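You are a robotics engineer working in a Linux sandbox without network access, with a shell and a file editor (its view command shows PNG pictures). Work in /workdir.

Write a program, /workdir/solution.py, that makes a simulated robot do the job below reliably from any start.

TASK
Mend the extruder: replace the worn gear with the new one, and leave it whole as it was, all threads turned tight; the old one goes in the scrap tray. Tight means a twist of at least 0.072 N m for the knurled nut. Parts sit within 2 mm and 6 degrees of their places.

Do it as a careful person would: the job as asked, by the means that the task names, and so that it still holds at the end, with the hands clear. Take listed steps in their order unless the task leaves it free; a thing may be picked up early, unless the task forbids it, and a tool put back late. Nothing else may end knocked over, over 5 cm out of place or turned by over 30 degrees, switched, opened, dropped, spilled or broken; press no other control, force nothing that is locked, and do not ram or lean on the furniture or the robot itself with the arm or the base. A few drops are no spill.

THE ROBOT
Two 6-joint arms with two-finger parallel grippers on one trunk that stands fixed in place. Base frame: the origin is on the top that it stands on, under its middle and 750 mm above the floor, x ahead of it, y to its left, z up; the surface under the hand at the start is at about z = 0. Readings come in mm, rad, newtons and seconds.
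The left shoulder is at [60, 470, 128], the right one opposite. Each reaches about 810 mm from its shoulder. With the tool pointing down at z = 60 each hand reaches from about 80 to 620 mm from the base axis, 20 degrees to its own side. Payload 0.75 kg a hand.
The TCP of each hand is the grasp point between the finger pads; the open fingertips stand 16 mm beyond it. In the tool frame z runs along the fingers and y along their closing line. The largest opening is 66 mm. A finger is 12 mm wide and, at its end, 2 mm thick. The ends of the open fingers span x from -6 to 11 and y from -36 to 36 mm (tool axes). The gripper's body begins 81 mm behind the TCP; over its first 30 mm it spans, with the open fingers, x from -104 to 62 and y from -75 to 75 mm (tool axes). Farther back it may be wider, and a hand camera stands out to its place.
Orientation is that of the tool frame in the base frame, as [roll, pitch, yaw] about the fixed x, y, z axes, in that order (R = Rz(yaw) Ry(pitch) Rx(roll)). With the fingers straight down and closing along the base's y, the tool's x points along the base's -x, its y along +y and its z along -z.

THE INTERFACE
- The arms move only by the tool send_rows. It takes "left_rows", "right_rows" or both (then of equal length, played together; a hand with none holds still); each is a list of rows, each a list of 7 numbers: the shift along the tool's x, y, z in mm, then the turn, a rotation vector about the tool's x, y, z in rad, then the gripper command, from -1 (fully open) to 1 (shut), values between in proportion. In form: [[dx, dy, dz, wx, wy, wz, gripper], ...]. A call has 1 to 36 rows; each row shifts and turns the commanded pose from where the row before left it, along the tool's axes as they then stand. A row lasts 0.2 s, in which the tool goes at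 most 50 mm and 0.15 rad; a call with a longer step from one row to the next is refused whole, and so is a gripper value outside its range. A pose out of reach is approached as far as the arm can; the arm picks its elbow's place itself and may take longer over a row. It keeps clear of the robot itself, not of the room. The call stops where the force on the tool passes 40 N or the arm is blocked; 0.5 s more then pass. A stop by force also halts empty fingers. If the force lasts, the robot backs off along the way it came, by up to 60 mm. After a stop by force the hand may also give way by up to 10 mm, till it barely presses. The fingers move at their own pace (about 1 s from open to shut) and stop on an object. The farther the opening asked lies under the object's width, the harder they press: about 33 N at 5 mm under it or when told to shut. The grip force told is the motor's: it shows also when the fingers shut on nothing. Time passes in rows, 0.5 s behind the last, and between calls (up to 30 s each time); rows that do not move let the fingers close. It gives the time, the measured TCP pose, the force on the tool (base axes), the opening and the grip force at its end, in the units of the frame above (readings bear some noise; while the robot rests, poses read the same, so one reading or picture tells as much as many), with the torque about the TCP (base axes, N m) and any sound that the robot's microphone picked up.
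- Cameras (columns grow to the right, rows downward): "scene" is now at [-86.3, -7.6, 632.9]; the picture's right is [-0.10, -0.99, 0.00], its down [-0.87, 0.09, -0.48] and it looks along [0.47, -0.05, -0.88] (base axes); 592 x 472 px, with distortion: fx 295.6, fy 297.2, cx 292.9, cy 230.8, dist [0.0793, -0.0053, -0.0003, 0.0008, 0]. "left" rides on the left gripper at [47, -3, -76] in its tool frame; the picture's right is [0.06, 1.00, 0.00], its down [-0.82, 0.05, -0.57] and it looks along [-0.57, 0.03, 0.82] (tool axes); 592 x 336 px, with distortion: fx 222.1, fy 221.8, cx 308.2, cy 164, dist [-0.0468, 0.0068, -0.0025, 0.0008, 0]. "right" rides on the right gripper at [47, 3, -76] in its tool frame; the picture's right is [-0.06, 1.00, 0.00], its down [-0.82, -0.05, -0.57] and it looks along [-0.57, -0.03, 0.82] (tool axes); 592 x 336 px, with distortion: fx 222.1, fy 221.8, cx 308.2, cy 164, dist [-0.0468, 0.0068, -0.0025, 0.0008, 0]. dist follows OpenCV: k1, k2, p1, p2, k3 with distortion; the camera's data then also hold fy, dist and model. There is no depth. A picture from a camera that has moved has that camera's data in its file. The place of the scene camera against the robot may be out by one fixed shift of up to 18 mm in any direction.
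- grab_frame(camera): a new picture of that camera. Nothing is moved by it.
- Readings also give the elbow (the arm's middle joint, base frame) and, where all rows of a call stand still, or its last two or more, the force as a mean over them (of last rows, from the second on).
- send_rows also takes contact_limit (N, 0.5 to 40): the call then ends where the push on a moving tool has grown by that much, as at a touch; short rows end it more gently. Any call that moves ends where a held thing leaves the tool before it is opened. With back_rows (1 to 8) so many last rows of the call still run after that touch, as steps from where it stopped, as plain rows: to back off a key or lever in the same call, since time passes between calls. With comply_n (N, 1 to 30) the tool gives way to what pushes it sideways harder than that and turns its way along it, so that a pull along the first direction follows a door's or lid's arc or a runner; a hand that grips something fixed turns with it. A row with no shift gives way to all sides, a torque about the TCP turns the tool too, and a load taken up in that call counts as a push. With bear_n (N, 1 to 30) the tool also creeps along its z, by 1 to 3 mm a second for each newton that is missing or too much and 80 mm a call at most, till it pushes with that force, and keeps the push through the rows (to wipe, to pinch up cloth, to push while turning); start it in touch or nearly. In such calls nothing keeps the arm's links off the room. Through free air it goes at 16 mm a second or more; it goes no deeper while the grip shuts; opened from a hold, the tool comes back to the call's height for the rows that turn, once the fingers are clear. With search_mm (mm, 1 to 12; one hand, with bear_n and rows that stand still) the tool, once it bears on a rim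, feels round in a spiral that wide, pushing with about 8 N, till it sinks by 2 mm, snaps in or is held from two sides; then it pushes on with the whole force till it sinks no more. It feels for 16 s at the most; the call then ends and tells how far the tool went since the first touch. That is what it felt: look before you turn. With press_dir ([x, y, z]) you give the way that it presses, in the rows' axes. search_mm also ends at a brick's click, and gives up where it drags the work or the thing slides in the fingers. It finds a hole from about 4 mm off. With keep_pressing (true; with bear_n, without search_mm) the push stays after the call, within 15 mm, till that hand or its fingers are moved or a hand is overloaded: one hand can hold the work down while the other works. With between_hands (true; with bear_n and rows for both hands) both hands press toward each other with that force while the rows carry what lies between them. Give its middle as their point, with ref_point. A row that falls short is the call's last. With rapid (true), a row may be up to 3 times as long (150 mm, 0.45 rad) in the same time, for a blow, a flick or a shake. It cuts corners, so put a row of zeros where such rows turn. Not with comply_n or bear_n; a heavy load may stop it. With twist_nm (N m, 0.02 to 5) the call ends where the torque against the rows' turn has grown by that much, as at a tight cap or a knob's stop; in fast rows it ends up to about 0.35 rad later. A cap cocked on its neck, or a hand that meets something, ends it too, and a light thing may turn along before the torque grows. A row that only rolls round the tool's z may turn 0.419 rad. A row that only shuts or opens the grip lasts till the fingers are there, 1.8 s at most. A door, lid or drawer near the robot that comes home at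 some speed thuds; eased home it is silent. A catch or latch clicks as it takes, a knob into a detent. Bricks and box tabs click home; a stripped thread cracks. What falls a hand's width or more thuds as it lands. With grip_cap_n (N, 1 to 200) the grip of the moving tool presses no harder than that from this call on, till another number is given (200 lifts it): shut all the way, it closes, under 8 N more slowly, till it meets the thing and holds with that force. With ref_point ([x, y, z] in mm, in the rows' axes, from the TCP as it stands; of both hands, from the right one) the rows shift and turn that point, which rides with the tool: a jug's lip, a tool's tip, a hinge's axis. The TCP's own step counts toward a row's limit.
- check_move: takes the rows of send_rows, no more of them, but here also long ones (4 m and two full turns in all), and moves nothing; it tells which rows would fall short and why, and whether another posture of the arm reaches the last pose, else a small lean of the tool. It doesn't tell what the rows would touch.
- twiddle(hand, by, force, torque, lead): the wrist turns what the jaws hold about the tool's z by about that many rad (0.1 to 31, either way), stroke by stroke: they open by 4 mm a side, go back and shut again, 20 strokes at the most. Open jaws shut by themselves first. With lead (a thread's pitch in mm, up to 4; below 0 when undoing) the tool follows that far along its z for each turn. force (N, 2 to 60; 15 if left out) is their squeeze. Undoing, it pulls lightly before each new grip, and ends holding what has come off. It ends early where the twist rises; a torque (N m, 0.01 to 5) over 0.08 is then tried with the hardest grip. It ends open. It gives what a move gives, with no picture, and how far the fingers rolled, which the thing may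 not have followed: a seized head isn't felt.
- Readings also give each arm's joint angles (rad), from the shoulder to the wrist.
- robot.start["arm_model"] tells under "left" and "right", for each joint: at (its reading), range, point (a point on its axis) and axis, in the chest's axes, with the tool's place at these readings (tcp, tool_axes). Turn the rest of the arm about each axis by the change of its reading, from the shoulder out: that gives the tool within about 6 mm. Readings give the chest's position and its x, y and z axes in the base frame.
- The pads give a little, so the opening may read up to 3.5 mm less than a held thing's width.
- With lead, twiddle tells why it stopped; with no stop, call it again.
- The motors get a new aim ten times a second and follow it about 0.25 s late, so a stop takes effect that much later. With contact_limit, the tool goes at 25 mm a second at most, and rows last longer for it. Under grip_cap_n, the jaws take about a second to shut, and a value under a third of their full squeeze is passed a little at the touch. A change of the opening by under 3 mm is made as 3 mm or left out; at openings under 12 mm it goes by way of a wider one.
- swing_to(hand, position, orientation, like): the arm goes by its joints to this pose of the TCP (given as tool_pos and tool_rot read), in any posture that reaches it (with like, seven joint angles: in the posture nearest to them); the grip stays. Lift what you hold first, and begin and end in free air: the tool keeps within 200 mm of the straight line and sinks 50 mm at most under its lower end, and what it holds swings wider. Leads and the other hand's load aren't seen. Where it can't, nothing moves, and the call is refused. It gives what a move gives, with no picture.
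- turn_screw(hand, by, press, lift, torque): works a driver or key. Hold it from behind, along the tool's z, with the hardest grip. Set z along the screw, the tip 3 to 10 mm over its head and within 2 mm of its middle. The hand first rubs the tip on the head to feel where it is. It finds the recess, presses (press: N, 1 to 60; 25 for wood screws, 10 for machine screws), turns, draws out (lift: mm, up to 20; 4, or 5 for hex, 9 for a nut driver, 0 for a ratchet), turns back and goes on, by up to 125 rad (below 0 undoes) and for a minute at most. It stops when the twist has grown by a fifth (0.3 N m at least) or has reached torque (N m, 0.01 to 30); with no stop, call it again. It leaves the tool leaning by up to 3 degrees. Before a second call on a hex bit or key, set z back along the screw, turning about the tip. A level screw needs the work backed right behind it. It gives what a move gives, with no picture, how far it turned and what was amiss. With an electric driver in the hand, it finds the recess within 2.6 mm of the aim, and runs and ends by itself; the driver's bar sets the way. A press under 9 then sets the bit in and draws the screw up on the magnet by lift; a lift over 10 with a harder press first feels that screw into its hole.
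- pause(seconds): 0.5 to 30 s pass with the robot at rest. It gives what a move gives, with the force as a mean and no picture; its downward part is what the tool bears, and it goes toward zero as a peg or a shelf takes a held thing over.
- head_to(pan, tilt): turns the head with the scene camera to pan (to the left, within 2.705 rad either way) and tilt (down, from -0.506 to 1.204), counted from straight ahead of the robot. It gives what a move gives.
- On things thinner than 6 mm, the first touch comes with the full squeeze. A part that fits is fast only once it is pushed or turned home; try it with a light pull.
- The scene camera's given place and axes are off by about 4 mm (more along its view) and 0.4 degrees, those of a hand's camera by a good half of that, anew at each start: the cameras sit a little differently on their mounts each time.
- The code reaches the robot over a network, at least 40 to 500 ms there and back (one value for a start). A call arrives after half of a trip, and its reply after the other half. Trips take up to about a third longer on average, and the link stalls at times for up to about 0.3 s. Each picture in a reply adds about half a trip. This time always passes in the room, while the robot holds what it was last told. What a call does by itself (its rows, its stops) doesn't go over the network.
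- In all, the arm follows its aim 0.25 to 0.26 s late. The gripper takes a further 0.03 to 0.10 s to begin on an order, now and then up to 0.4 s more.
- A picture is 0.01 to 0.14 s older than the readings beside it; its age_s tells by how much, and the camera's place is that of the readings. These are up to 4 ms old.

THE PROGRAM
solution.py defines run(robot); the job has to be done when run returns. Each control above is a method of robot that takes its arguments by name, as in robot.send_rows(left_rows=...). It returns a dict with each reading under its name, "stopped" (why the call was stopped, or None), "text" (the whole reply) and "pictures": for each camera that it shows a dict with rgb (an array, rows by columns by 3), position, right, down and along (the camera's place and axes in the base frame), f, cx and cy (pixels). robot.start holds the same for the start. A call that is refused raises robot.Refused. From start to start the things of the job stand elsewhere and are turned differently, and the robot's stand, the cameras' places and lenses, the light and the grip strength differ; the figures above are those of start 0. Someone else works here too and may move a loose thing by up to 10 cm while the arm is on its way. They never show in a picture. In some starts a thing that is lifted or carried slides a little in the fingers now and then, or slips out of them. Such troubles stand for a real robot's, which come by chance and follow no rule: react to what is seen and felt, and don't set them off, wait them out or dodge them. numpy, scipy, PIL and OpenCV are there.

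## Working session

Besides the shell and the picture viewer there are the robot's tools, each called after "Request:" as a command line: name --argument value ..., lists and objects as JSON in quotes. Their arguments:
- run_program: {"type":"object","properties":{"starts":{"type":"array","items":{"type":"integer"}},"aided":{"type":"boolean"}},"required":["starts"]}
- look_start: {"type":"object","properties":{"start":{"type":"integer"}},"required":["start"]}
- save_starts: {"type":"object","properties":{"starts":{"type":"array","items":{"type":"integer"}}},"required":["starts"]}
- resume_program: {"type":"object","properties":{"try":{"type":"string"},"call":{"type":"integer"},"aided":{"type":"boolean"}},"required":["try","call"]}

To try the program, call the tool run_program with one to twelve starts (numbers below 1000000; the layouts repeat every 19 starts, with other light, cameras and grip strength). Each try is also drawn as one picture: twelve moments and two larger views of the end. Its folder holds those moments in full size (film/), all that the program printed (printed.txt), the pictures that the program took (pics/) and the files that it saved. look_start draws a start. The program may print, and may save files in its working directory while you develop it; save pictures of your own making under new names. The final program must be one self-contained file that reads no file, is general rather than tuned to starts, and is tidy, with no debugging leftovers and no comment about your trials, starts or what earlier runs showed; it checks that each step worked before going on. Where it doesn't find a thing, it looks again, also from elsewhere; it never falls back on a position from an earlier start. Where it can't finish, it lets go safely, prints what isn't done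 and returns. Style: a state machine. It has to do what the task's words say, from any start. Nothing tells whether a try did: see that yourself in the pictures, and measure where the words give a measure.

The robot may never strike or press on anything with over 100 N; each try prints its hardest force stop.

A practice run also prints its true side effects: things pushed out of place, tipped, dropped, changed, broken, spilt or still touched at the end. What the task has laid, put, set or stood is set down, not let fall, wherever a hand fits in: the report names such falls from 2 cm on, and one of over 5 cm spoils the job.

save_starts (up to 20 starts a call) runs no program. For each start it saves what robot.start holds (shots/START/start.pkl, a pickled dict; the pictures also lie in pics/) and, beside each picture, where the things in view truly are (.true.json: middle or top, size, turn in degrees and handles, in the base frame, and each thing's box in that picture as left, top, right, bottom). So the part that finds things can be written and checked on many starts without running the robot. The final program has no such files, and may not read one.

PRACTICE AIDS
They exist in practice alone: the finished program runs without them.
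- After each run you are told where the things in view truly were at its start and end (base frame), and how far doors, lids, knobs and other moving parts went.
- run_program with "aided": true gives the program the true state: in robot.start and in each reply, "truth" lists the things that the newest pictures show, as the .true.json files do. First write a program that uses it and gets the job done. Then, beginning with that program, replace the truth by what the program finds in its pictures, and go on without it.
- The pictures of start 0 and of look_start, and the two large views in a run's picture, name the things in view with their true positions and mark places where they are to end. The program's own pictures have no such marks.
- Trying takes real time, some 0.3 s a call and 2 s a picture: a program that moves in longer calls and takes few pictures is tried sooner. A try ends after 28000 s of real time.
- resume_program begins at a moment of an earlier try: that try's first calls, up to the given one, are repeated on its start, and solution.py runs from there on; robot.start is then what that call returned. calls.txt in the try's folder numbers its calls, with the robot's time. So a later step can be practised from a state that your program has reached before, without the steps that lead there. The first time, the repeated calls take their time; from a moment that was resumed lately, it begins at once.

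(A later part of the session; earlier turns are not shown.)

```bash
cd /workdir; cat src/d_arm.py; cat dev/wrap.py
```

```text
# ---------------------------------------------------------------- the arms

JOINTS = [0, 1, 3, 4, 5, 6]                         # the six that move, among the seven readings
STIFFNESS = np.array([47, 265, 227, 45, 80, 10.4])      # N m / rad
TRAIL = np.array([4.5, 9, 8.5, 2.5, 2.5, 5]) / 1000     # how far friction holds each joint back, 320 mm out
WRIST_RANGE = 2.95
REACH = 560                                         # from the shoulder's axis, with the fingers down
MAST = np.array([15, 0])
PAD = np.array([0, 0, 11])                          # where the fingertips hold, in the tool frame
HARD, FIRM, SOFT = 200, 20, 12                      # caps on the grip, N
LIGHT = 7                                           # a force reading that tells a touch from the joints' friction
CRUISE = 135                                        # a TCP height at which a held part clears the extruder

# A finger's outline as its hand's camera sees it, from the root over the tip; y counts from the pad.
FINGER = np.array([[17.87, 24.7, -34.5], [8.6, 0.23, 16], [-1.37, -0.1, 15.07], [-27.15, 7.1, -54.2]])
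FINGER_HULL = np.array([[9.5, -1, 18], [-4, -1, 18], [-31, -1, -60], [20, -1, -55], [9.5, 3, 18], [20, 40, -55]])
BOTH_FINGERS = np.vstack([(FINGER_HULL + [0, 8, 0]) * [1, side, 1] for side in (1, -1)])

# The gripper's body is a cross of rail, bracket and camera: its corners in the tool frame.
BODY = np.array([[-104, -20, -81], [-104, 20, -81], [-30, 75, -81], [30, 75, -81], [62, 20, -65], [62, -20, -65],
                 [30, -75, -81], [-30, -75, -81]])


def hand(p, heading):
    """The tool pointing down at p, with its camera looking along the heading."""
    return pose(turn([0, 0, heading]) @ np.diag([-1.0, 1, -1]), p)


def leaning(p, heading, lean):
    """The tool with its fingertips at p, swung up from pointing down toward the heading."""
    T = hand([0, 0, 0], heading) @ pose(turn([0, -lean, 0]))
    return pose(T[:3, :3], p - app(T, PAD + [3.6, 0, 0]))


class Chain:
    """The kinematics of an arm."""

    def __init__(self, model, chest):
        self.zero = np.array(model['at'])[JOINTS]
        self.points = np.array(model['point'])[JOINTS] + chest
        self.axes = unit(np.array(model['axis'])[JOINTS])
        self.home = pose(turn(rotvec(np.array(model['tool_axes']).T)), np.array(model['tcp']) + chest)

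    def links(self, q):
        T, points, axes = np.eye(4), [], []
        for point, axis, R in zip(self.points, self.axes, turn(self.axes * (q - self.zero)[:, None])):
            points.append(app(T, point))
            axes.append(T[:3, :3] @ axis)
            T = T @ pose(R, point - R @ point)
        return T @ self.home, np.array(points), np.array(axes)

    def tool(self, q):
        return self.links(q)[0]

    def solve(self, target, q):
        for _ in range(40):
            T, points, axes = self.links(q)
            error = np.r_[target[:3, 3] - T[:3, 3], 200 * rotvec(target[:3, :3] @ T[:3, :3].T)]
            if np.abs(error).max() < 1e-3:
                return q
            J = np.c_[np.cross(axes, T[:3, 3] - points), 200 * axes].T
            step = np.linalg.solve(J.T @ J + np.eye(6), J.T @ error)
            q = q + step * min(1, 0.5 / np.abs(step).max())
        raise Trouble('a pose is out of reach')


class Arm:
    """An arm with its hand and camera.

    The true joint angles are the readings plus offset, which a survey finds. The joints are soft:
    each order leads the aim by the droop, by the friction and by what a wanted push takes.
    """

    def __init__(self, robot, side):
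        self.robot, self.side = robot, side
        self.sign = 1 if side == 'left' else -1
        self.chain = Chain(robot.start['arm_model'][side], robot.start['chest position'])
        self.shoulder = self.chain.points[0]
        self.posts = {'mast': (MAST, 32, np.inf), 'foot': (self.shoulder, 80, np.inf)}
        self.offset, self.droop, self.push = np.zeros(6), np.zeros(6), np.zeros(3)
        mount = turn(np.radians([-26.89, -28.51, 90.23]))
        if side == 'left':
            mount = np.diag([1, -1, 1]) @ mount @ np.diag([-1, 1, 1])
        self.eye = pose(mount, [47, -2.8 * self.sign, -76.1])
        self.balance, self.surveyed = None, False
        self.command, self.part, self.hold, self.sounds = -1.0, None, None, ''
        self.read(robot.start)
        self.aim = self.sent = self.q

    def read(self, reply):
        def value(name):
            return reply[f'{self.side}_{name}']

        reading = pose(Rotation.from_euler('xyz', value('tool_rot')).as_matrix(), value('tool_pos'))
        self.q = self.chain.solve(reading, np.array(value('joint angles'))[JOINTS])
        self.gap, self.force, self.moment = value('finger_gap'), np.array(value('contact_force')), value('moment')[2]
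        self.sounds += str(reply.get('heard') or '')

    def tool(self):
        return self.chain.tool(self.q + self.offset)

    def aimed(self):
        return self.chain.tool(self.aim + self.offset)

    # ---- room

    def bearing(self, p):
        return np.arctan2(p[1] - self.shoulder[1], p[0] - self.shoulder[0])

    def unwound(self, T):
        """The tool's heading, counted on from the one at which the wrist is in the middle of its range."""
        middle = self.bearing(T[:3, 3])
        return middle + wrap(yaw_of(T) - middle)

    def reaches(self, p):
        return 170 < apart(p, self.shoulder) < REACH

    def room(self, T):
        """How far the hand and the forearm stay from the back row and the posts, and the wrist from its stops."""
        def clearance(outline, post):
            return -cv2.pointPolygonTest(np.float32(outline)[:, :2].copy(), (float(post[0]), float(post[1])), True)

        corners, wrist = app(T, BODY), app(T, [0, 0, -200])
        back = (BACK_ROW + 0.58 * np.maximum(corners[:, 2] - 85, 0) - corners[:, 0]).min()
        posts = [clearance(corners, post) - radius for post, radius, height in self.posts.values()
                 if corners[:, 2].min() < height]
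        forearm = clearance([T[:3, 3], wrist, self.shoulder, wrist], MAST) - 65
        stops = 300 * (WRIST_RANGE - abs(self.unwound(T) - self.bearing(T[:3, 3])))
        return min(back, forearm, stops, *posts)

    def best(self, poses):
        """Of some tool poses the one with ample room that takes the least turning."""
        now = self.unwound(self.aimed())
        return max(poses, key=lambda T: min(self.room(T), 35) - 2 * abs(self.unwound(T) - now))

    def facing(self, p):
        """The tool pointing down at p, in the best heading."""
        return self.best([hand(p, heading) for heading in np.arange(24) * np.pi / 12])

    def sweep(self, p, longest=22):
        """The lowest heading and the length of the longest stroke at p that has room."""
        middle = self.bearing(p)
        headings = middle + np.arange(-11, 12) * np.pi / 12.5
        rooms = np.array([min(self.room(hand(p, heading)), 25) for heading in headings])
        first, steps = max(((first, steps) for steps in range(6, longest + 1) for first in range(len(headings) - steps)),
                           key=lambda s: rooms[s[0]:s[0] + s[1] + 1].min() + 1.5 * s[1] - 0.1 * abs(s[0] + s[1] / 2 - 11))
        return headings[first], headings[first + steps] - headings[first]

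    # ---- moves

    def send(self, rows, **options):
        """Plays the rows. True if the twist that was asked for ended them; any other stop is a trouble."""
        rows = [[float(value) for value in row] for row in rows]
        reply = self.robot.send_rows(**{f'{self.side}_rows': rows}, **options)
        self.read(reply)
        self.command, stop = rows[-1][6], reply['stopped']
        if stop:
            self.read(self.robot.pause(seconds=1))
            self.aim, self.sent, self.push = self.q, self.q, np.zeros(3)
        if self.has_lost_part():
            raise Slipped(f'the {self.part.name} has slipped out')
        if stop and not ('twist_nm' in options and 'torque grew' in stop):
            raise Trouble(f'the {self.side} arm was stopped: {stop}')
        return bool(stop)

    def has_lost_part(self):
        return self.part is not None and self.gap < self.part.width - 7

    def order(self, aim, way):
        """The joint order that brings the joints to aim, each from the side that way tells."""
        T, points, axes = self.chain.links(aim + self.offset)
        trail = TRAIL * [1, apart(T[:3, 3], self.shoulder) / 320, 1, 1, 1, 1]
        torques = np.cross(axes, app(T, PAD) - points) @ self.push / 1000
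        return aim - self.droop + trail * np.clip(way / 0.001, -1, 1) + torques / STIFFNESS

    def obey(self, orders):
        """Sends joint orders, with as many rows for each as its step takes."""
        steps = []
        for order in orders:
            step = inv(self.chain.tool(self.sent)) @ self.chain.tool(order)
            count = int(max(np.linalg.norm(step[:3, 3]) / 45, np.linalg.norm(rotvec(step[:3, :3])) / 0.14,
                            np.abs(order - self.sent).max() / 0.3)) + 1
            steps += list(np.linspace(self.sent, order, count + 1)[1:]) if steps else list(np.linspace(self.sent, order, count + 1))
            self.sent = order
        for first in range(0, len(steps) - 1, 36):
            poses = [self.chain.tool(q) for q in steps[first:first + 37]]
            self.sent = steps[first:first + 37][-1]
            self.send([[*D[:3, 3], *rotvec(D[:3, :3]), self.command] for D in (inv(a) @ b for a, b in zip(poses, poses[1:]))])

    def play(self, aims):
        orders = [self.order(b, b - a) for a, b in zip([self.aim, *aims], aims)]
        self.aim = aims[-1]
        self.obey(orders)

    def poses(self, start, target, pace):
        """Tool poses on the straight way, with the heading turned the way that the wrist can go."""
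        a, b = self.unwound(start), self.unwound(target)
        lean = turn([0, 0, -a]) @ start[:3, :3]
        tip = rotvec(turn([0, 0, -b]) @ target[:3, :3] @ lean.T)
        way = target[:3, 3] - start[:3, 3]
        count = int(np.ceil(max(np.linalg.norm(way) / pace, np.hypot(b - a, np.linalg.norm(tip)) / 0.12, 1)))
        return [pose(turn([0, 0, a + f * (b - a)]) @ turn(f * tip) @ lean, start[:3, 3] + f * way)
                for f in np.arange(1, count + 1) / count]

    def line(self, *targets, pace=30):
        """The joint aims that lead straight to each target in turn."""
        start, q, aims = self.aimed(), self.aim + self.offset, []
        for target in targets:
            for T in self.poses(start, target, pace):
                q = self.chain.solve(T, q)
                aims.append(q - self.offset)
            start = target
        return aims

    def route(self, target):
        """The joint aims that lead to the target over everything on the bench."""
        start = self.aimed()
        if apart(start[:3, 3], target[:3, 3]) < 15 and abs(self.unwound(start) - self.unwound(target)) < 0.2:
            return self.line(target)
        up, over = (shift(z=max(CRUISE - T[2, 3], 0)) @ T for T in (start, target))
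        hub = np.array([170, 230 * self.sign, CRUISE + 20])
        ways = [[up, over], [up, hand(hub, yaw_of(up)), hand(hub, yaw_of(over)), over]]

        def room(way):
            return min(10, *(self.room(T) for a, b in zip(way, way[1:]) for T in self.poses(a, b, 30)))

        return self.line(*max(ways, key=room), target)

    def go(self, *targets, pace=30):
        self.play(self.line(*targets, pace=pace))

    def travel(self, target):
        self.play(self.route(target))

    def rise(self, z):
        T = self.aimed()
        self.go(shift(z=max(z - T[2, 3], 0)) @ T, pace=15)

    def settle(self, target, within=0.5, pace=10):
        """Brings the fingertips to within so many mm of the target, as a rule. They must be free."""
        self.go(target, pace=pace)
        for attempt in range(14):
            error = app(self.tool(), PAD) - app(target, PAD)
            self.droop += (self.q - self.aim) * (0.4 if attempt else 0.8)
            if np.hypot(*error[:2]) < within * (1 + attempt / 10) and abs(error[2]) < 2 * within:
                return
            self.obey([self.order(self.aim, (self.aim - self.q) / 2)])
        if np.linalg.norm(error) > 2 + 2 * within:
            raise Trouble(f'the {self.side} hand does not get to its place')

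    def glide(self, dz, step=2.0, limit=LIGHT):
        """Goes up or down step by step. False if it meets the limit (N) on the way."""
        count = int(np.ceil(abs(dz) / step))
        for _ in range(count):
            self.go(shift(z=dz / count) @ self.aimed(), pace=1.5)
            if -np.sign(dz) * self.force[2] > limit:
                return False
        return True

    def load(self, push):
        """Changes gently to the orders that make the fingertips press with this force."""
        orders = []
        for self.push in np.linspace(self.push, push, int(np.linalg.norm(push - self.push) / 4) + 2)[1:]:
            orders.append(self.order(self.aim, np.zeros(6)))
        self.obey(orders)

    def bear(self, force):
        """Makes the fingertips press with this force from where they are."""
        self.aim = self.q
        self.load(force)
        for _ in range(4):
            if np.linalg.norm(force + self.force) > 2.5:
                self.load(self.push + 0.5 * (force + self.force))

    def relax(self):
        """Takes the strain off the hand where it is."""
        self.aim = self.q
        self.load(np.zeros(3))

    def tug(self, length, rise):
        """A short sharp pull along the fingers, which ends so far up."""
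        self.sent, self.aim = (self.chain.solve(self.chain.tool(q) @ shift(z=-rise), q) for q in (self.sent, self.aim))
        self.send([[0, 0, -length, 0, 0, 0, 1], [0, 0, length - rise, 0, 0, 0, 1]], rapid=True)

    def roll(self, angle, pace=0.4, grip=None, **options):
        """Turns the tool about its axis, clockwise from above, after the fingers have followed the command grip."""
        count = int(np.ceil(abs(angle) / pace))
        rows = [] if grip is None else [[0, 0, 0, 0, 0, 0, grip]]
        rows += [[0, 0, 0, 0, 0, angle / count, self.command if grip is None else grip]] * count
        change = np.array([0, 0, 0, 0, 0, angle])
        self.sent = self.chain.solve(self.chain.tool(self.sent) @ upright([0, 0, 0], angle), self.sent + change)
        self.aim = self.aim + change
        return self.send(rows, **options)

    # ---- fingers

    @staticmethod
    def opening(gap):
        return float(np.clip(1 - gap / 33, -1, 1))

    def open(self, gap):
        self.part = None
        self.send([[0, 0, 0, 0, 0, 0, self.opening(gap)]])

    def shut(self, width, force=HARD):
        self.send([[0, 0, 0, 0, 0, 0, 1]], grip_cap_n=force)
        if self.gap > width + 0.5:
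            self.read(self.robot.pause(seconds=1))
        if not width - 4.5 < self.gap < width + 2:
            raise Trouble(f'the fingers shut to {self.gap:.1f} mm, not {width:.0f} mm')

    # ---- camera

    def look(self):
        self.read(self.robot.pause(seconds=0.5))
        view = View(self.robot.grab_frame(camera=self.side)['pictures'][self.side], self.tool() @ self.eye, self.balance)
        view.q, view.gap = self.q, self.gap
        for side in (1, -1):
            view.hide((FINGER_HULL + [0, self.gap / 2, 0]) * [1, side, 1], self.tool())
        return view

    def fit_eye(self, views):
        """Finds how the camera sits on the hand from the fingers' outlines."""
        def outline(gap):
            spans = np.linspace(0.35, 0.96, 30), np.linspace(0.25, 0.75, 8), np.linspace(0.03, 0.85, 40)
            edges = [((a + f[:, None] * (b - a) + [0, gap / 2, 0]) * [1, side, 1],
                      np.tile(unit(b - a) * [side, 1, side], (len(f), 1)))
                     for side in (1, -1) for a, b, f in zip(FINGER, FINGER[1:], spans)]
            return (np.vstack(column) for column in zip(*edges))

        def pixels(view, P, x):
            return view.project(P, view.camera @ inv(nudged(self.eye, x, np.zeros(3))))

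        x = np.zeros(6)
        for reach in (12, 10, 8, 6, 4, 3, 2, 2):
            sets, weights = [], []
            for view in views:
                P, along = outline(view.gap)
                at = pixels(view, P, x)
                normals = unit(pixels(view, P + 0.1 * along, x) - at)[:, ::-1] * [1, -1]
                seen, strength = view.edges_near(at, normals, np.tile(TINTS['dark'], (len(P), 1)), reach)
                sets.append((view, P, seen, normals))
                weights.append((strength > 0.9) * 0.45 / len(views))

            def residuals(x):
                return np.concatenate([((pixels(view, P, x) - seen) * n).sum(1) for view, P, seen, n in sets])

            x = robust_fit(residuals, x, np.concatenate(weights), np.array([0.005] * 3 + [3, 3, 2.5]), reach)
        self.eye = nudged(self.eye, x, np.zeros(3))

    def fit_offsets(self, sightings, top, yaw):
        """Finds the joints' offsets from (view, pose) pairs of one thing that stands at this yaw. Returns its pose."""
        seen = [(view.q, inv(view.camera) @ T) for view, T in sightings]

        def unknowns(x):
            return upright(x[6:9], x[9]), nudged(self.eye, x[10:], np.zeros(3))

        def residuals(x):
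            T, eye = unknowns(x)
            errors = [inv(M) @ inv(self.chain.tool(q + x[:6]) @ eye) @ T for q, M in seen]
            misfit = [np.r_[(app(D, top) - top) / [0.3, 0.3, 0.5], rotvec(D[:3, :3]) / 0.004] for D in errors]
            return np.r_[np.ravel(misfit), x[:6] / np.radians([2, 0.7, 0.7, 4, 4, 4]), x[8] / 1.5,
                         wrap(x[9] - yaw) / 0.01, x[10:13] / 0.002, x[13:] / 0.25]

        last = sightings[-1][1]
        start = np.r_[self.offset, last[:2, 3], 0, yaw_of(last), np.zeros(6)]
        result = least_squares(residuals, start, x_scale='jac', loss='soft_l1')
        if np.median(np.abs(result.fun)) > 1.5:
            raise Trouble(f'the views of the {self.side} hand do not agree')
        self.offset, self.surveyed = result.x[:6], True
        T, self.eye = unknowns(result.x)
        return T


"""Dev harness: logs what job.py does, checkpoints its state before each state, and can resume."""
import sys,pickle,os,time,traceback,builtins;sys.path.insert(0,'/workdir/dev')
import job
from job import *
np.set_printoptions(precision=2,suppress=True,linewidth=220)
class Counting:
    def __init__(s,robot,n=0):s._r=robot;s.n=n;s.t=robot.start['time'];s.start=robot.start;s.Refused=robot.Refused;s.truth=None;s.last=None
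    def __getattr__(s,k):
        f=getattr(s._r,k)
        def g(**kw):
            s.n+=1;r=f(**kw);s.t=r.get('time',s.t)
            if r.get('truth'):s.truth=r['truth']
            if 'time' in r:s.last=r
            CALLS.append((s.n,k,kw,{a:b for a,b in r.items() if a!='pictures'}))
            if r.get('stopped'):say('STOPPED',r['stopped'])
            if r.get('heard'):say('HEARD',r['heard'])
            return r
        return g
R=None;LOG=[];CALLS=[];OUT=open('say.txt','w',buffering=1)
def say(*a):builtins.print(f'[{R.n} {R.t:.0f}s]',*a,file=OUT)
def hook(cls,name,after):
    f=getattr(cls,name)
    def g(s,*a,**k):
        n=R.n;r=f(s,*a,**k);after(s,a,k,r,R.n-n);return r
    g.__name__=name;setattr(cls,name,g)
def deg(T):return np.degrees(rotvec(T[:3,:3]))
def install():
    def onfit(v,a,k,r,n):
        if not hasattr(v,'id'):v.id=len(LOG);LOG.append(dict(picture=v.picture,camera=v.camera,balance=v.balance,hidden=v.hidden,n=R.n,fits=[],truth=R.truth,q=getattr(v,'q',None),gap=getattr(v,'gap',None)))
        LOG[v.id]['fits'].append((a[0],a[1],a[2],r[0],r[1]))
    hook(View,'fit',onfit)
    def onfind(v,a,k,r,n):
        c=[0,0,max(s.z1 for s in a[0])-10];say(' find v%s'%getattr(v,'id','-'),round(r[1],2),'at',r[0][:3,3],round(np.degrees(yaw_of(r[0])),1),'moved',app(r[0],c)-app(a[1][0],c))
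    hook(View,'find',onfind)
    hook(Arm,'settle',lambda s,a,k,r,n:say(' settle',n,app(s.tool(),[0,0,14])-app(a[0],[0,0,14]),np.degrees(rotvec(s.tool()[:3,:3]@a[0][:3,:3].T))))
    hook(Arm,'glide',lambda s,a,k,r,n:say(' glide',round(a[0],1),r,'lag',(s.tool()-s.aimed())[:3,3],'z',round(s.tool()[2,3],1),'Fz',[c[3][s.side+'_contact_force'][2] for c in CALLS[len(CALLS)-n:]]))
    if not os.environ.get('QUIET'):hook(Arm,'roll',lambda s,a,k,r,n:say(' roll',round(a[0],2),'lag',(s.tool()-s.aimed())[:3,3],'J6',round(1000*(s.sent-s.q)[5],1),'M',s.moment,'F',s.force,'gap',s.gap,R.last[s.side+'_finger_force']))
    hook(Arm,'bear',lambda s,a,k,r,n:say(' bear',a[0],n,'moved',(s.tool()-s.aimed())[:3,3],'F',s.force))
    hook(Arm,'load',lambda s,a,k,r,n:say('  load',a[0],'at',s.tool()[:3,3],'F',s.force))
    hook(Job,'plan_hold',lambda s,a,k,r,n:say(' plan',np.degrees(r[0]),r[1],np.degrees(r[2:])))
    job.print=say
    hook(Arm,'shut',lambda s,a,k,r,n:say(' shut',s.gap))
    hook(Arm,'fit_offsets',lambda s,a,k,r,n:say(' offsets',np.degrees(s.offset),'eye',s.eye[:3,3],'T',r[:3,3],round(np.degrees(yaw_of(r)),1)))
    hook(Job,'measure_hold',lambda s,a,k,r,n:say(' hold v%d'%a[1].id,round(max(f[4] for f in LOG[a[1].id]['fits']),2),a[0].hold[:3,3],deg(hand([0,0,0],0)@a[0].hold)))
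    hook(Job,'free_place',lambda s,a,k,r,n:say(' place',r))
def dump(j,name):
    r=j.robot;j.robot=j.right.robot=j.left.robot=None;pickle.dump(j,open(name,'wb'));j.robot=j.right.robot=j.left.robot=r
def tr(*names):
    return [(t['name'],t['centre'],t['yaw'],t['tilt']) for t in R.truth or [] if t['name'] in (names or('extruder','knurled nut','extruder cover','worn gear','new gear'))]
def start(robot,ckpt=None):
    global R
    R=Counting(robot,int(ckpt.split('ck_')[1].split('_')[0]) if ckpt else 0);install()
    if not ckpt:return Job(R)
    j=pickle.load(open('/workdir/runs/'+ckpt,'rb'));j.robot=j.right.robot=j.left.robot=R;j.right.push=j.right.push+np.zeros(3);j.left.push=j.left.push+np.zeros(3)
    fresh=Job(R)
    for a,b in [(j,fresh),(j.right,fresh.right),(j.left,fresh.left),*zip(j.parts,fresh.parts)]:
        for k,v in vars(b).items():
            if not hasattr(a,k):setattr(a,k,v)
    return j
STATES=[]
def main(robot,ckpt=None,first='locate',then=None,stop=None):
    j=start(robot,ckpt)
    try:
        state=getattr(j,first) if first else None
        while state:
            dump(j,f'ck_{R.n}_{state.__name__}.pkl');say('STATE',state.__name__,tr())
            if state.__name__==stop:break
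            state=j.step(state) if hasattr(j,'step') else state()
        dump(j,f'ck_{R.n}_end.pkl')
        if then:then(j)
    except Exception:
        say(traceback.format_exc());dump(j,f'ck_{R.n}_crash.pkl')
    finally:
        pickle.dump(LOG,open('log.pkl','wb'));pickle.dump(CALLS,open('calls.pkl','wb'))
```

```bash
cd /workdir; sed -n 1,300p src/e_job.py
```

```text
# ---------------------------------------------------------------- the job

GOOD_FIT, FAIR_FIT = 0.65, 0.55                             # shares of a model's edges that the picture bears out
HOLD_SPREAD = np.array([0.004, 0.04, 0.004, 3, 0.4, 2])     # how a part may lie in the fingers, in the tool's axes
POST_GRIP = 64.5                                            # the height at which the left hand holds a post
POST_LEAN = np.radians(70)
STROKE_GAP = 28
SEATED_TWIST, TIGHT_TWISTS = 0.05, (0.12, 0.1)              # N m; the stop comes some 0.02 before the nut has them
MOST_TROUBLES = 6                                           # in any one state


class Part:
    """A part that comes off. Its frame is under its middle; the TCP takes it grip above that."""

    def __init__(self, name, shape, width, grip, seat, tip, yaws):
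        self.name, self.shape, self.width, self.grip = name, shape, width, grip
        self.seat, self.tip = np.array(seat), tip       # its place on the extruder, and the top of what it goes over
        self.yaws = yaws                                # headings, in the extruder's frame, in which the fingers fit
        self.mounted = False
        self.lift = 0.0                                 # how far it is above its seat while mounted
        self.pose = None                                # where it was last seen while loose
        self.tight = False

    @property
    def is_round(self):
        return self.width < 20


class Job:
    def __init__(self, robot):
        self.robot = robot
        self.right, self.left = Arm(robot, 'right'), Arm(robot, 'left')
        any_way, between_posts = np.arange(24) * np.pi / 12, np.radians([45, 225, 33, 57, 213, 237])
        self.nuts = [Part('knurled nut', nut_shape, 18, 18.7, [*stud, NUT_SEAT], STUD_TIP, any_way) for stud in STUDS]
        self.cover = Part('cover', cover_shape, 42, 17.7, [0, 0, COVER_SEAT], STUD_TIP, np.arange(4) * np.pi / 2)
        self.worn = Part('worn gear', worn_gear_shape, 18, 25.5, [0, 0, GEAR_SEAT], SHAFT_TIP, between_posts)
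        self.new = Part('new gear', new_gear_shape, 18, 25.5, [0, 0, GEAR_SEAT], SHAFT_TIP, between_posts)
        self.parts = [*self.nuts, self.cover, self.worn, self.new]
        for part in self.parts[:4]:
            part.mounted = True
        self.frame = self.scrap = self.holding = None
        self.table = self.first_yaw = 0.0
        self.scene_error = np.zeros(3)
        self.scrapped = self.checked = False
        self.troubles = {}

    # ---- looking

    def scene(self):
        picture = self.robot.grab_frame(camera='scene')['pictures']['scene']
        axes = turn(rotvec(np.array([picture['right'], picture['down'], picture['along']]).T))
        return View(picture, pose(axes, picture['position'] - self.scene_error))

    def extruder_shape(self):
        return body_shape() + [solid for part in self.parts if part.mounted
                               for solid in part.shape(*(part.seat + [0, 0, part.lift]))]

    def set_frame(self, T):
        top = app(T, [0, 0, 80])
        self.frame = upright(top - [0, 0, 80], yaw_of(T))
        self.right.posts['extruder'] = self.left.posts['extruder'] = (top, 40, 112)

    def find_in_scene(self, shape, z, smallest, largest):
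        view = self.scene()
        fits = [view.find(shape, [upright(p, yaw) for yaw in np.arange(36) * np.pi / 18], 25, LEVEL)
                for p in view.patches('red', z, smallest, largest)]
        T, share = max(fits, key=lambda fit: fit[1], default=(None, 0))
        if share < FAIR_FIT:
            raise Trouble('a thing does not show in the scene picture')
        return T

    def survey(self, arm, shape, guess, height):
        """Looks at a thing from many sides, which sets the arm's offsets and its camera's place. Returns its pose."""
        top, T, views, sightings = np.array([0, 0, height]), guess, [], []
        low, span = arm.sweep(app(guess, top + [0, 0, 60]), 13)
        for share, ahead, aside, up in ((0.5, -20, 0, 85), (0.5, 0, 0, 55), (0.25, -10, 35, 60), (0, 0, 0, 55),
                                        (0.25, -10, -35, 60), (0.5, -45, 0, 65), (0.75, 0, 20, 55), (1, -10, 0, 55)):
            heading = low + share * span
            target = hand(app(T, top) + turn([0, 0, heading]) @ [ahead, aside, up + max(70 - height, 0)], heading)
            if views and arm.room(target) < 10:
                continue
            arm.travel(target)
            arm.droop += 0.7 * (arm.q - arm.aim)
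            views.append(arm.look())
            seen, fit = views[-1].find(shape, [T], 15, FREE) if sightings else (T, 0)
            if fit < GOOD_FIT:
                seen, fit = views[-1].find(shape, [T @ upright([0, 0, 0], a) for a in np.arange(-3, 4) * 0.1], 70, FREE)
            if fit > GOOD_FIT:
                T = seen
                sightings.append((views[-1], seen))
        if len(sightings) < 5:
            raise Trouble(f'the {arm.side} hand gets too few good views')
        arm.balance = np.median([view.balance for view in views], 0)
        arm.fit_eye(views)
        return arm.fit_offsets(sightings, top, yaw_of(guess))

    def measure_hold(self, arm, view):
        """Sees how the part lies in the fingers, and hides it from other fits in this view."""
        tool, shape, axes = arm.tool(), arm.part.shape(), np.abs(arm.hold[:3, :3].T).round()
        spread = np.r_[axes @ HOLD_SPREAD[:3], axes @ HOLD_SPREAD[3:]]
        T, share = view.fit(shape, tool @ arm.hold, spread)
        if share < 0.85:
            slides = [nudged(np.eye(4), np.array([0, pitch, 0, x, 0, z]), PAD) @ arm.hold
                      for pitch in (0, -0.25, 0.25) for x in (0, -4, 4) for z in (0, 4, 8)]
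            fits = [view.fit(shape, tool @ hold, 1.5 * spread) for hold in slides]
            T, share = max([(T, share + 0.05), *fits], key=lambda fit: fit[1])
        if share < FAIR_FIT:
            raise Trouble(f'the {arm.part.name} does not show in the fingers')
        arm.hold = inv(tool) @ T
        view.hide(shape[0].corners * [1.1, 1.1, 1], T)

    def inspect(self, over):
        """Looks at the extruder from the tool pose over(), which depends on where the extruder stands."""
        arm = self.right
        for _ in range(3):
            arm.travel(over())
            view = arm.look()
            if arm.part:
                self.measure_hold(arm, view)
            if self.holding:
                view.hide(BOTH_FINGERS, self.at_post(self.frame, *self.holding))
            guess = upright([*self.frame[:2, 3], self.table], yaw_of(self.frame))
            T, share = view.find(self.extruder_shape(), [guess], 12, LEVEL)
            if share < FAIR_FIT:
                raise Trouble('the extruder is not where it was')
            self.set_frame(T)
            if apart(T[:3, 3], guess[:3, 3]) < 5:
                return view
        raise Trouble('the extruder does not stay put')

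    def spot(self, arm, part):
        """Looks at a loose part from close by, and notes its pose."""
        for _ in range(3):
            guess = part.pose
            arm.travel(arm.facing(guess[:3, 3] + [0, 0, part.grip + 35]))
            part.pose, share = arm.look().find(part.shape(), [guess], 30, STANDING)
            if share < GOOD_FIT:
                raise Trouble(f'the {part.name} is not where it was')
            if apart(part.pose[:3, 3], guess[:3, 3]) < 6:
                return
        raise Trouble(f'the {part.name} does not stay put')

    def search(self, part):
        view = self.scene()
        part.pose = upright(max((p for p in view.patches('brass', 20, 50, 600) if apart(p, self.frame[:3, 3]) > 90 and p[0] < 270),
                                    key=lambda p: -abs(p[1] - 50)) + [0, 0, TRAY_FLOOR])

    def free_place(self, part, near, arms):
        """A bare place for the part, close to near, at which these arms have room."""
        grid, room, on_tray = (a[::4, ::4] for a in self.scene().free_room())
        grid[..., 2] = self.table + TRAY_FLOOR * on_tray
        usable = (room > part.width / 2 + 18) & (grid[..., 0] > 10)
        cost = np.linalg.norm(grid[..., :2] - near[:2], axis=2) - np.minimum(room, 50) + 100 * on_tray * (len(arms) == 1)
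        others = [other.pose[:3, 3] for other in self.parts if other is not part and other.pose is not None]
        for need in (25, 10):
            for p in grid[usable][np.argsort(cost[usable])]:
                if all(apart(p, other) > 60 for other in others) and all(
                        arm.reaches(p) and arm.room(arm.facing(p + [0, 0, part.grip])) > need for arm in arms):
                    return p
        raise Trouble(f'there is no free place for the {part.name}')

    # ---- handling

    def at_seat(self, part, yaw, up=0.0):
        """The tool pose that holds the part so far above its seat."""
        return hand(app(self.frame, part.seat + [0, 0, part.grip + up]), yaw_of(self.frame) + yaw)

    def best_yaw(self, part):
        return yaw_of(self.right.best([self.at_seat(part, yaw) for yaw in part.yaws])) - yaw_of(self.frame)

    def take(self, arm, part, T):
        """Shuts the fingers on the part, whose pose is T."""
        arm.shut(part.width)
        tool = arm.tool()
        quarters = 0 if part.is_round else np.round(wrap(yaw_of(T) - yaw_of(tool)) / (np.pi / 2))
        yaw = yaw_of(tool) + quarters * np.pi / 2
        arm.part, arm.hold = part, inv(tool) @ upright(T[:3, 3], yaw)
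        arm.hold[1, 3] = 0

    def pick_up(self, arm, part, room_later=None):
        """Lifts a loose part. One that is not round is taken at the heading that has room now and later."""
        arm.open(part.width + 18)
        self.spot(arm, part)
        p = part.pose[:3, 3] + [0, 0, part.grip]
        if part.is_round:
            target = arm.facing(p)
        else:
            grips = {yaw: hand(p, yaw_of(part.pose) + yaw) for yaw in part.yaws}
            target = grips[max(grips, key=lambda yaw: min(arm.room(grips[yaw]), room_later(yaw)))]
        target = target @ shift(x=-2)
        arm.go(shift(z=30) @ target)
        arm.settle(shift(z=6) @ target, 1.5)
        arm.settle(target, 0.8, 3)
        self.take(arm, part, part.pose)
        part.pose = None
        arm.rise(target[2, 3] + 25)

    def fetch(self, arm, part, room_later=None):
        """Gets a loose part into this hand; from beyond its reach the other hand brings it over."""
        other = self.left if arm is self.right else self.right
        if part.pose is None:
            self.search(part)
        if not arm.reaches(part.pose[:3, 3]):
            self.stand_back(arm)
            place = self.free_place(part, np.array([190, 0]), [arm, other])
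            self.pick_up(other, part, lambda yaw: np.inf)
            self.put_down(other, place)
        self.stand_back(other)
        self.pick_up(arm, part, room_later)

    def put_down(self, arm, p):
        """Stands the held part at p."""
        part = arm.part
        heading = yaw_of(arm.facing(p + [0, 0, part.grip]))
        yaw = heading + yaw_of(hand([0, 0, 0], 0) @ arm.hold)
        arm.travel(upright(p + [0, 0, 30], yaw) @ inv(arm.hold))
        self.measure_hold(arm, arm.look())
        arm.settle(upright(p + [0, 0, 6], yaw) @ inv(arm.hold), 1.5)
        if arm.glide(-22):
            raise Trouble(f'the {part.name} finds no ground')
        arm.relax()
        T = arm.tool() @ arm.hold
        part.pose = upright([*T[:2, 3], p[2]], yaw_of(T))
        arm.open(part.width + 16)
        arm.rise(p[2] + part.grip + 35)

    def stand_back(self, arm):
        p = np.array([190, 340 * arm.sign, 200])
        if np.linalg.norm(arm.aimed()[:3, 3] - p) > 20:
            arm.travel(hand(p, arm.bearing(p)))

    def height(self):
        """How high the part in the right hand is on the extruder."""
        return app(inv(self.frame) @ self.right.tool() @ self.right.hold, [0, 0, 0])[2]

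    def grasp(self, part, yaw, deeper=0):
        """Takes hold of the cover or the gear on the extruder."""
        arm = self.right
        arm.open(part.width + (6 if deeper else 12))
        self.inspect(lambda: self.at_seat(part, yaw, 45))
        target = self.at_seat(part, yaw) @ shift(x=-4 if deeper else -2)
        arm.settle(shift(z=part.tip - part.seat[2]) @ target, 1.2)
        arm.settle(target, 0.7, 5)
        if not arm.glide(-deeper, 1.5):
            arm.relax()
        self.take(arm, part, self.frame @ shift(*part.seat))

    def draw_off(self, part):
        """Lifts the part in the fingers straight off the extruder. False if it does not follow a light pull."""
        arm = self.right
        if not (arm.glide(6, 1.5) and arm.glide(part.tip + 3 - self.height(), 3, LIGHT + 2)):
            arm.relax()
            return False
        part.mounted, part.lift = False, 0.0
        arm.rise(CRUISE)
        return True

    def slide_on(self, part, yaw, rest):
        """Lowers the held part over its shaft or studs until it is no more than rest above its seat."""
        arm = self.right

        def over(z):
            return self.frame @ upright([*part.seat[:2], z], yaw) @ inv(arm.hold)

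        self.inspect(lambda: over(STUD_TIP + 28))
        for miss in ((0, 0), (0, 0), (1, 0), (-1, 0), (0, 1), (0, -1)):
            arm.settle(over(part.tip + 7), 1.2)
            self.inspect(lambda: over(part.tip + 7))
            arm.settle(over(part.tip + 2) @ shift(*miss), 0.4, 3)
            arm.glide(-7, 1)
            if self.height() < part.tip - 3:
                break
            arm.relax()
        else:
            raise Trouble(f'the {part.name} does not go on')
        part.mounted, part.lift = True, rest
        arm.glide(part.seat[2] - self.height() - 6, 2, LIGHT + 2)
        if self.height() > part.seat[2] + rest + 1.5:
            raise Trouble(f'the {part.name} sticks on its way down')

    def let_go(self):
        arm = self.right
        arm.relax()
        arm.open(arm.part.width + 10)
        arm.go(shift(z=25) @ arm.aimed(), pace=5)
        arm.rise(CRUISE - 10)

    def swivel(self, angle):
        """Turns the extruder on the bench by the cover in the fingers."""
        arm = self.right
        arm.relax()
        before = yaw_of(arm.tool())
        arm.roll(-angle, 0.06)
        self.set_frame(self.frame @ upright([0, 0, 0], wrap(yaw_of(arm.tool()) - before)))
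        arm.relax()

    def swivel_room(self, yaw, angle):
        """The room that the hand has on the cover, at this heading in the extruder's frame, in a turn by angle."""
        arm, T = self.right, self.at_seat(self.cover, yaw)
        stops = 300 * (WRIST_RANGE - abs(arm.unwound(T) + angle - arm.bearing(T[:3, 3])))
```

```bash
cd /workdir; sed -n 300,580p src/e_job.py; cat tmp/s.py tmp/t.py tmp/tr.py tmp/m.py
```

```text
        stops = 300 * (WRIST_RANGE - abs(arm.unwound(T) + angle - arm.bearing(T[:3, 3])))
        return min(stops, *(arm.room(self.at_seat(self.cover, yaw + a)) for a in np.linspace(0, angle, 5)))

    # ---- holding down

    @staticmethod
    def at_post(frame, stud, heading, back=-1.5, up=0.0, lean=POST_LEAN):
        """The left tool's pose with the fingertips round a post, or so far back and up from there."""
        return leaning(app(frame, [*stud, POST_GRIP + up]) - turn([0, 0, heading]) @ [back, 0, 0], heading, lean)

    def way_to_post(self, frame, stud, heading):
        """The poses through which the left hand comes: over the bench, for a look, in front of the post, at it."""
        return [hand([170, 50, 170], heading), self.at_post(frame, stud, heading, 70, 65, np.radians(35)),
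                self.at_post(frame, stud, heading, 45, 15), self.at_post(frame, stud, heading)]

    def plan_hold(self, turns):
        """The best of these turns of the extruder, with the post and the headings of the left and the right hand."""
        plans = []
        for angle in turns:
            frame = self.frame @ upright([0, 0, 0], angle)
            for stud in STUDS:
                inward = np.arctan2(-stud[1], -stud[0])
                yaws = inward + np.radians([12, 0, -12])
                rooms = [min(self.right.room(self.at_seat(self.worn, yaw + angle)), 25) - k for k, yaw in enumerate(yaws)]
                for aslant in np.radians([-36, -30, -24, -18, -12, 12, 18, 24, 30, 36]):
                    heading = self.left.bearing(app(frame, [*stud, 0])) + aslant
                    skew = abs(wrap(heading - yaw_of(frame) - inward))
                    if skew < 0.4:
                        room = min(25, *(self.left.room(T) for T in self.way_to_post(frame, stud, heading)[1:]))
                        merit = room + max(rooms) - 10 * abs(angle) - 5 * bool(angle) - 4 * abs(aslant) - 80 * skew ** 2
                        plans.append((merit, angle, stud, heading, yaws[int(np.argmax(rooms))]))
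        if not plans:
            raise Trouble('the left hand cannot get at a post')
        return max(plans, key=lambda plan: plan[0])[1:]

    def hold_down(self, stud, heading):
        arm = self.left
        arm.open(20)
        entry, lookout, _, _ = self.way_to_post(self.frame, stud, heading)
        arm.travel(entry)
        arm.go(lookout)
        frame, share = arm.look().find(self.extruder_shape(), [self.frame], 30, FREE)
        if share < GOOD_FIT:
            raise Trouble('the left hand does not see the extruder')
        _, _, front, there = self.way_to_post(frame, stud, heading)
        arm.settle(front, 3, 20)
        arm.settle(self.at_post(frame, stud, heading, 14), 1.2)
        arm.settle(there, 1, 5)
        if arm.glide(-20, 2):
            raise Trouble('the left hand finds no hold')
        arm.shut(8)
        self.holding = stud, heading
        arm.bear(turn([0, 0, heading]) @ [2, 0, -22])

    def release_post(self):
        arm = self.left
        arm.relax()
        arm.open(20)
        self.holding = None
        heading = yaw_of(arm.aimed())
        back = pose(p=turn([0, 0, heading]) @ [-50, 0, 15]) @ arm.aimed()
        arm.go(back, pace=10)
        arm.go(hand([170, 50, 170], heading))

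    def pull_off(self, yaw):
        """Pulls the worn gear off its shaft: steadily, and if the pads slip first, with ever sharper tugs."""
        arm, gear = self.right, self.worn
        self.grasp(gear, yaw)
        arm.sounds = ''
        for _ in range(10):
            if not arm.glide(1, 1, 30) or 'pop' in arm.sounds or arm.force[2] > -LIGHT:
                break
        is_free = 'pop' in arm.sounds or arm.force[2] > -LIGHT
        arm.relax()
        if is_free and self.draw_off(gear):
            return
        for length in (45, 90, 140):
            self.grasp(gear, yaw, 6)
            try:
                arm.tug(length, 55)
            except Slipped:
                if 'pop' in arm.sounds:
                    raise
            else:
                gear.mounted = False
                return
        raise Trouble('the worn gear does not come off')

    # ---- nuts

    def stroke(self, nut, sense, force, longest=22, **options):
        """Turns the nut by one stroke of the wrist (sense 1 is clockwise), and keeps hold.

        Returns the angle, or None if the twist among the options ended the stroke.
        """
        arm = self.right
        low, span = arm.sweep(self.at_seat(nut, 0)[:3, 3], longest)
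        start = low + span * (sense > 0)

        def grip(up=0.0):
            return self.at_seat(nut, start - yaw_of(self.frame), nut.lift + up)

        if apart(arm.aimed()[:3, 3], grip()[:3, 3]) < 5 and arm.aimed()[2, 3] < grip(6)[2, 3]:
            arm.part = None
            arm.roll(arm.unwound(arm.aimed()) - start, grip=arm.opening(STROKE_GAP))
            self.inspect(grip)
        else:
            arm.open(STROKE_GAP)
            self.inspect(lambda: grip(28))
            arm.settle(grip(14), 1.2)
        arm.settle(grip(), 0.7, 5)
        arm.shut(nut.width, force)
        if arm.roll(sense * span, **options):
            return None
        nut.lift = float(np.clip(nut.lift - sense * span * THREAD_PITCH / (2 * np.pi), 0, THREAD_LENGTH))
        return span

    def holds_twist(self, nut):
        """Turns the seated nut on with the hardest grip. True if it has stood the twist twice."""
        for twist in TIGHT_TWISTS:
            if all(self.stroke(nut, 1, HARD, 6, pace=0.06, twist_nm=twist) is None for _ in range(2)):
                return True
        return False

    # ---- states

    def locate(self):
        for arm in (self.right, self.left):
            T = arm.aimed()
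            arm.go(hand([min(T[0, 3] - 50, 230), T[1, 3], max(T[2, 3], 200)], yaw_of(T)))
            self.stand_back(arm)
        self.set_frame(self.find_in_scene(self.extruder_shape(), 80, 500, 3500))

    def measure(self):
        guess = self.frame
        self.set_frame(self.survey(self.right, self.extruder_shape(), guess, 80))
        self.table, self.first_yaw = self.frame[2, 3], yaw_of(self.frame)
        self.scene_error += (guess - self.frame)[:3, 3] * [1, 1, 0]

    def measure_tray(self):
        self.stand_back(self.right)
        self.scrap = self.survey(self.left, SCRAP_SHAPE, self.find_in_scene(SCRAP_SHAPE, 15, 5000, 14000), 20)
        self.stand_back(self.left)

    def take_off_nut(self):
        arm, nut = self.right, next(nut for nut in self.nuts if nut.mounted)
        place = self.free_place(nut, self.frame[:3, 3], [arm])
        turns = nut.lift / THREAD_PITCH
        while turns < 2 * THREAD_LENGTH / THREAD_PITCH:
            turns += self.stroke(nut, -1, SOFT if turns else HARD) / (2 * np.pi)
            if turns > THREAD_LENGTH / THREAD_PITCH + 0.5:
                self.take(arm, nut, arm.tool() @ inv(hand([0, 0, nut.grip], 0)))
                if self.draw_off(nut):
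                    return self.put_down(arm, place)
        raise Trouble('a nut does not come off')

    def take_off_cover(self):
        place = self.free_place(self.cover, self.frame[:3, 3], [self.right])
        angle = self.plan_hold(np.radians(np.arange(-90, 91, 7.5)))[0]
        self.grasp(self.cover, max(self.cover.yaws, key=lambda yaw: self.swivel_room(yaw, angle)))
        if angle:
            self.swivel(angle)
        if not self.draw_off(self.cover):
            raise Trouble('the cover does not come off')
        self.put_down(self.right, place)

    def take_off_gear(self):
        arm, gear = self.right, self.worn
        self.inspect(lambda: self.at_seat(gear, self.best_yaw(gear), 55))
        self.stand_back(arm)
        place = self.free_place(gear, np.array([190, 0]), [arm, self.left])
        _, stud, heading, yaw = self.plan_hold([0.0])
        self.hold_down(stud, heading)
        self.pull_off(yaw)
        self.release_post()
        self.stand_back(self.left)
        self.put_down(arm, place)

    def scrap_gear(self):
        arm = self.left
        self.fetch(arm, self.worn)
        self.put_down(arm, app(self.scrap, [0, 0, TRAY_FLOOR]))
        self.scrapped = True
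        self.stand_back(arm)

    def fit_gear(self):
        arm, gear = self.right, self.new
        self.fetch(arm, gear)
        arm.sounds = ''
        self.slide_on(gear, self.best_yaw(gear) + yaw_of(hand([0, 0, 0], 0) @ arm.hold), 2.0)
        self.let_go()

    def press_gear(self):
        arm, gear = self.right, self.new
        yaw = self.best_yaw(gear)

        def astride(up):
            return self.at_seat(gear, yaw, up + 34 - gear.grip) @ shift(x=-3.6)

        arm.open(10)
        self.inspect(lambda: astride(25))
        arm.settle(astride(13), 0.6)
        arm.glide(-8, 4)
        arm.glide(-10)
        arm.aim = arm.q
        for force in range(10, 60, 3):
            if 'snap' in arm.sounds or arm.force[2] > 37:
                break
            arm.load(np.array([0, 0, -force]))
        arm.relax()
        arm.rise(CRUISE - 10)
        if 'snap' not in arm.sounds:
            raise Trouble('the new gear does not click home')
        gear.lift = 0.0

    def fit_cover(self):
        arm, cover = self.right, self.cover
        angle = wrap(self.first_yaw - yaw_of(self.frame))
        self.fetch(arm, cover, lambda yaw: self.swivel_room(yaw, angle))
        self.slide_on(cover, 0.0, 0.0)
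        if abs(angle) > 0.1:
            self.swivel(angle)
        self.let_go()

    def fit_nut(self):
        arm, nut = self.right, next(nut for nut in self.nuts if not nut.mounted)
        self.fetch(arm, nut)
        low, span = arm.sweep(self.at_seat(nut, 0)[:3, 3])
        self.slide_on(nut, low + span - yaw_of(self.frame) + yaw_of(hand([0, 0, 0], 0) @ arm.hold), THREAD_LENGTH)
        arm.roll(span, grip_cap_n=SOFT)
        arm.relax()
        arm.open(STROKE_GAP)

    def screw_down(self):
        nut = next(nut for nut in self.nuts if nut.mounted and not nut.tight)
        turns = 0
        while turns < 2 * THREAD_LENGTH / THREAD_PITCH:
            angle = self.stroke(nut, 1, SOFT if nut.lift > 1.5 else FIRM, twist_nm=SEATED_TWIST)
            turns += (angle or np.pi) / (2 * np.pi)
            if angle is None and self.holds_twist(nut):
                nut.lift, nut.tight = 0.0, True
                self.right.open(STROKE_GAP)
                return self.right.rise(CRUISE)
        raise Trouble('a nut does not get tight')

    def check(self):
        self.inspect(lambda: self.at_seat(self.cover, self.best_yaw(self.cover), 55))
        self.stand_back(self.right)
        self.checked = True

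    def next_state(self):
        """The first step that is still to be done."""
        nuts_on = [nut for nut in self.nuts if nut.mounted]
        steps = [(self.frame is None, self.locate),
                 (not self.right.surveyed, self.measure),
                 (not self.left.surveyed, self.measure_tray),
                 (self.worn.mounted and nuts_on, self.take_off_nut),
                 (self.worn.mounted and self.cover.mounted, self.take_off_cover),
                 (self.worn.mounted, self.take_off_gear),
                 (not self.scrapped, self.scrap_gear),
                 (not self.new.mounted, self.fit_gear),
                 (self.new.lift, self.press_gear),
                 (not self.cover.mounted, self.fit_cover),
                 (any(not nut.tight for nut in nuts_on), self.screw_down),
                 (len(nuts_on) < len(self.nuts), self.fit_nut),
                 (not self.checked, self.check)]
        return next((state for is_due, state in steps if is_due), None)

    def step(self, state):
        state()
        return self.next_state()


def run(robot):
    job = Job(robot)
    state = job.locate
    while state:
        state = job.step(state)
import sys,glob,re
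for d in sorted(glob.glob(f'/workdir/runs/{sys.argv[1]}_*'),key=lambda d:int(d.split('start')[1])):
    L=open(d+'/say.txt').read().split('\n')
    st=[l for l in L if ' STATE ' in l]
    ev=[re.sub(r'\(right hand\)|; the commanded.*|stopped in','',l)[:110] for l in L if ('STOPPED' in l and 'torque grew' not in l) or 'HEARD' in l or 'TROUBLE' in l or 'not done' in l or re.match(r'\w[\w.]*(Error|Trouble|Slipped|Refused)',l)]
    print(d.split('/')[-1],st[-1].split('[(')[0],'|',' ; '.join(ev))
import sys,re
L=open(f'/workdir/runs/{sys.argv[1]}/say.txt').read().split('\n')
a=int(sys.argv[2]);b=int(sys.argv[3]) if len(sys.argv)>3 else 1e9
for l in L:
    m=re.match(r'\[(\d+) ',l)
    if m and a<=int(m[1])<=b and 'Traceback' not in l:print(re.sub(r' +',' ',l)[:170])
import sys,pickle,numpy as np
C=pickle.load(open(f'/workdir/runs/{sys.argv[1]}/calls.pkl','rb'))
side=sys.argv[4];names=sys.argv[5:]
for n,k,kw,r in C:
    if int(sys.argv[2])<=n<=int(sys.argv[3]):
        t=[(x['centre'],x['yaw'],x['tilt']) for x in r.get('truth') or [] if x['name'] in names]
        if 'time' in r:print(n,k,len(kw.get(side+'_rows',[])),round(r['time'],1),r[side+'_tool_pos'],r[side+'_contact_force'],r[side+'_finger_gap'],r[side+'_finger_force'],str(t).replace('.0',''))
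        else:print(n,k,str(t).replace('.0',''))
"""tmp/m.py RUN:i[:k] ... -> zoomed views with fit k (default: each fit group) """
import sys;sys.path.insert(0,'/workdir/dev')
from dbg import *
ims=[];cache={}
for a in sys.argv[1:]:
    run,i,*k=a.split(':')
    L=cache.setdefault(run,None) or pickle.load(open(f'/workdir/runs/{run}/log.pkl','rb'));cache[run]=L
    e=L[int(i)];v=View(e['picture'],e['camera'],e['balance']);v.hidden=e['hidden']*(1 if not k or k[0]!='h' else 0)
    fits=e['fits']
    if k and k[0]=='h':fits=[f for f in fits if len(f[0])==len(fits[0][0])]
    elif len(fits[-1][0])!=len(fits[0][0]):fits=[f for f in fits if len(f[0])==len(fits[-1][0])]
    f=max(fits,key=lambda f:f[4])
    size=int(k[1]) if len(k)>1 else 140
    ims.append(draw(v,f[0],f[3],size,420/size,f'{run[4:]} {i} {f[4]:.2f}')[:420,:420])
sheet(ims,min(3,len(ims)))
```

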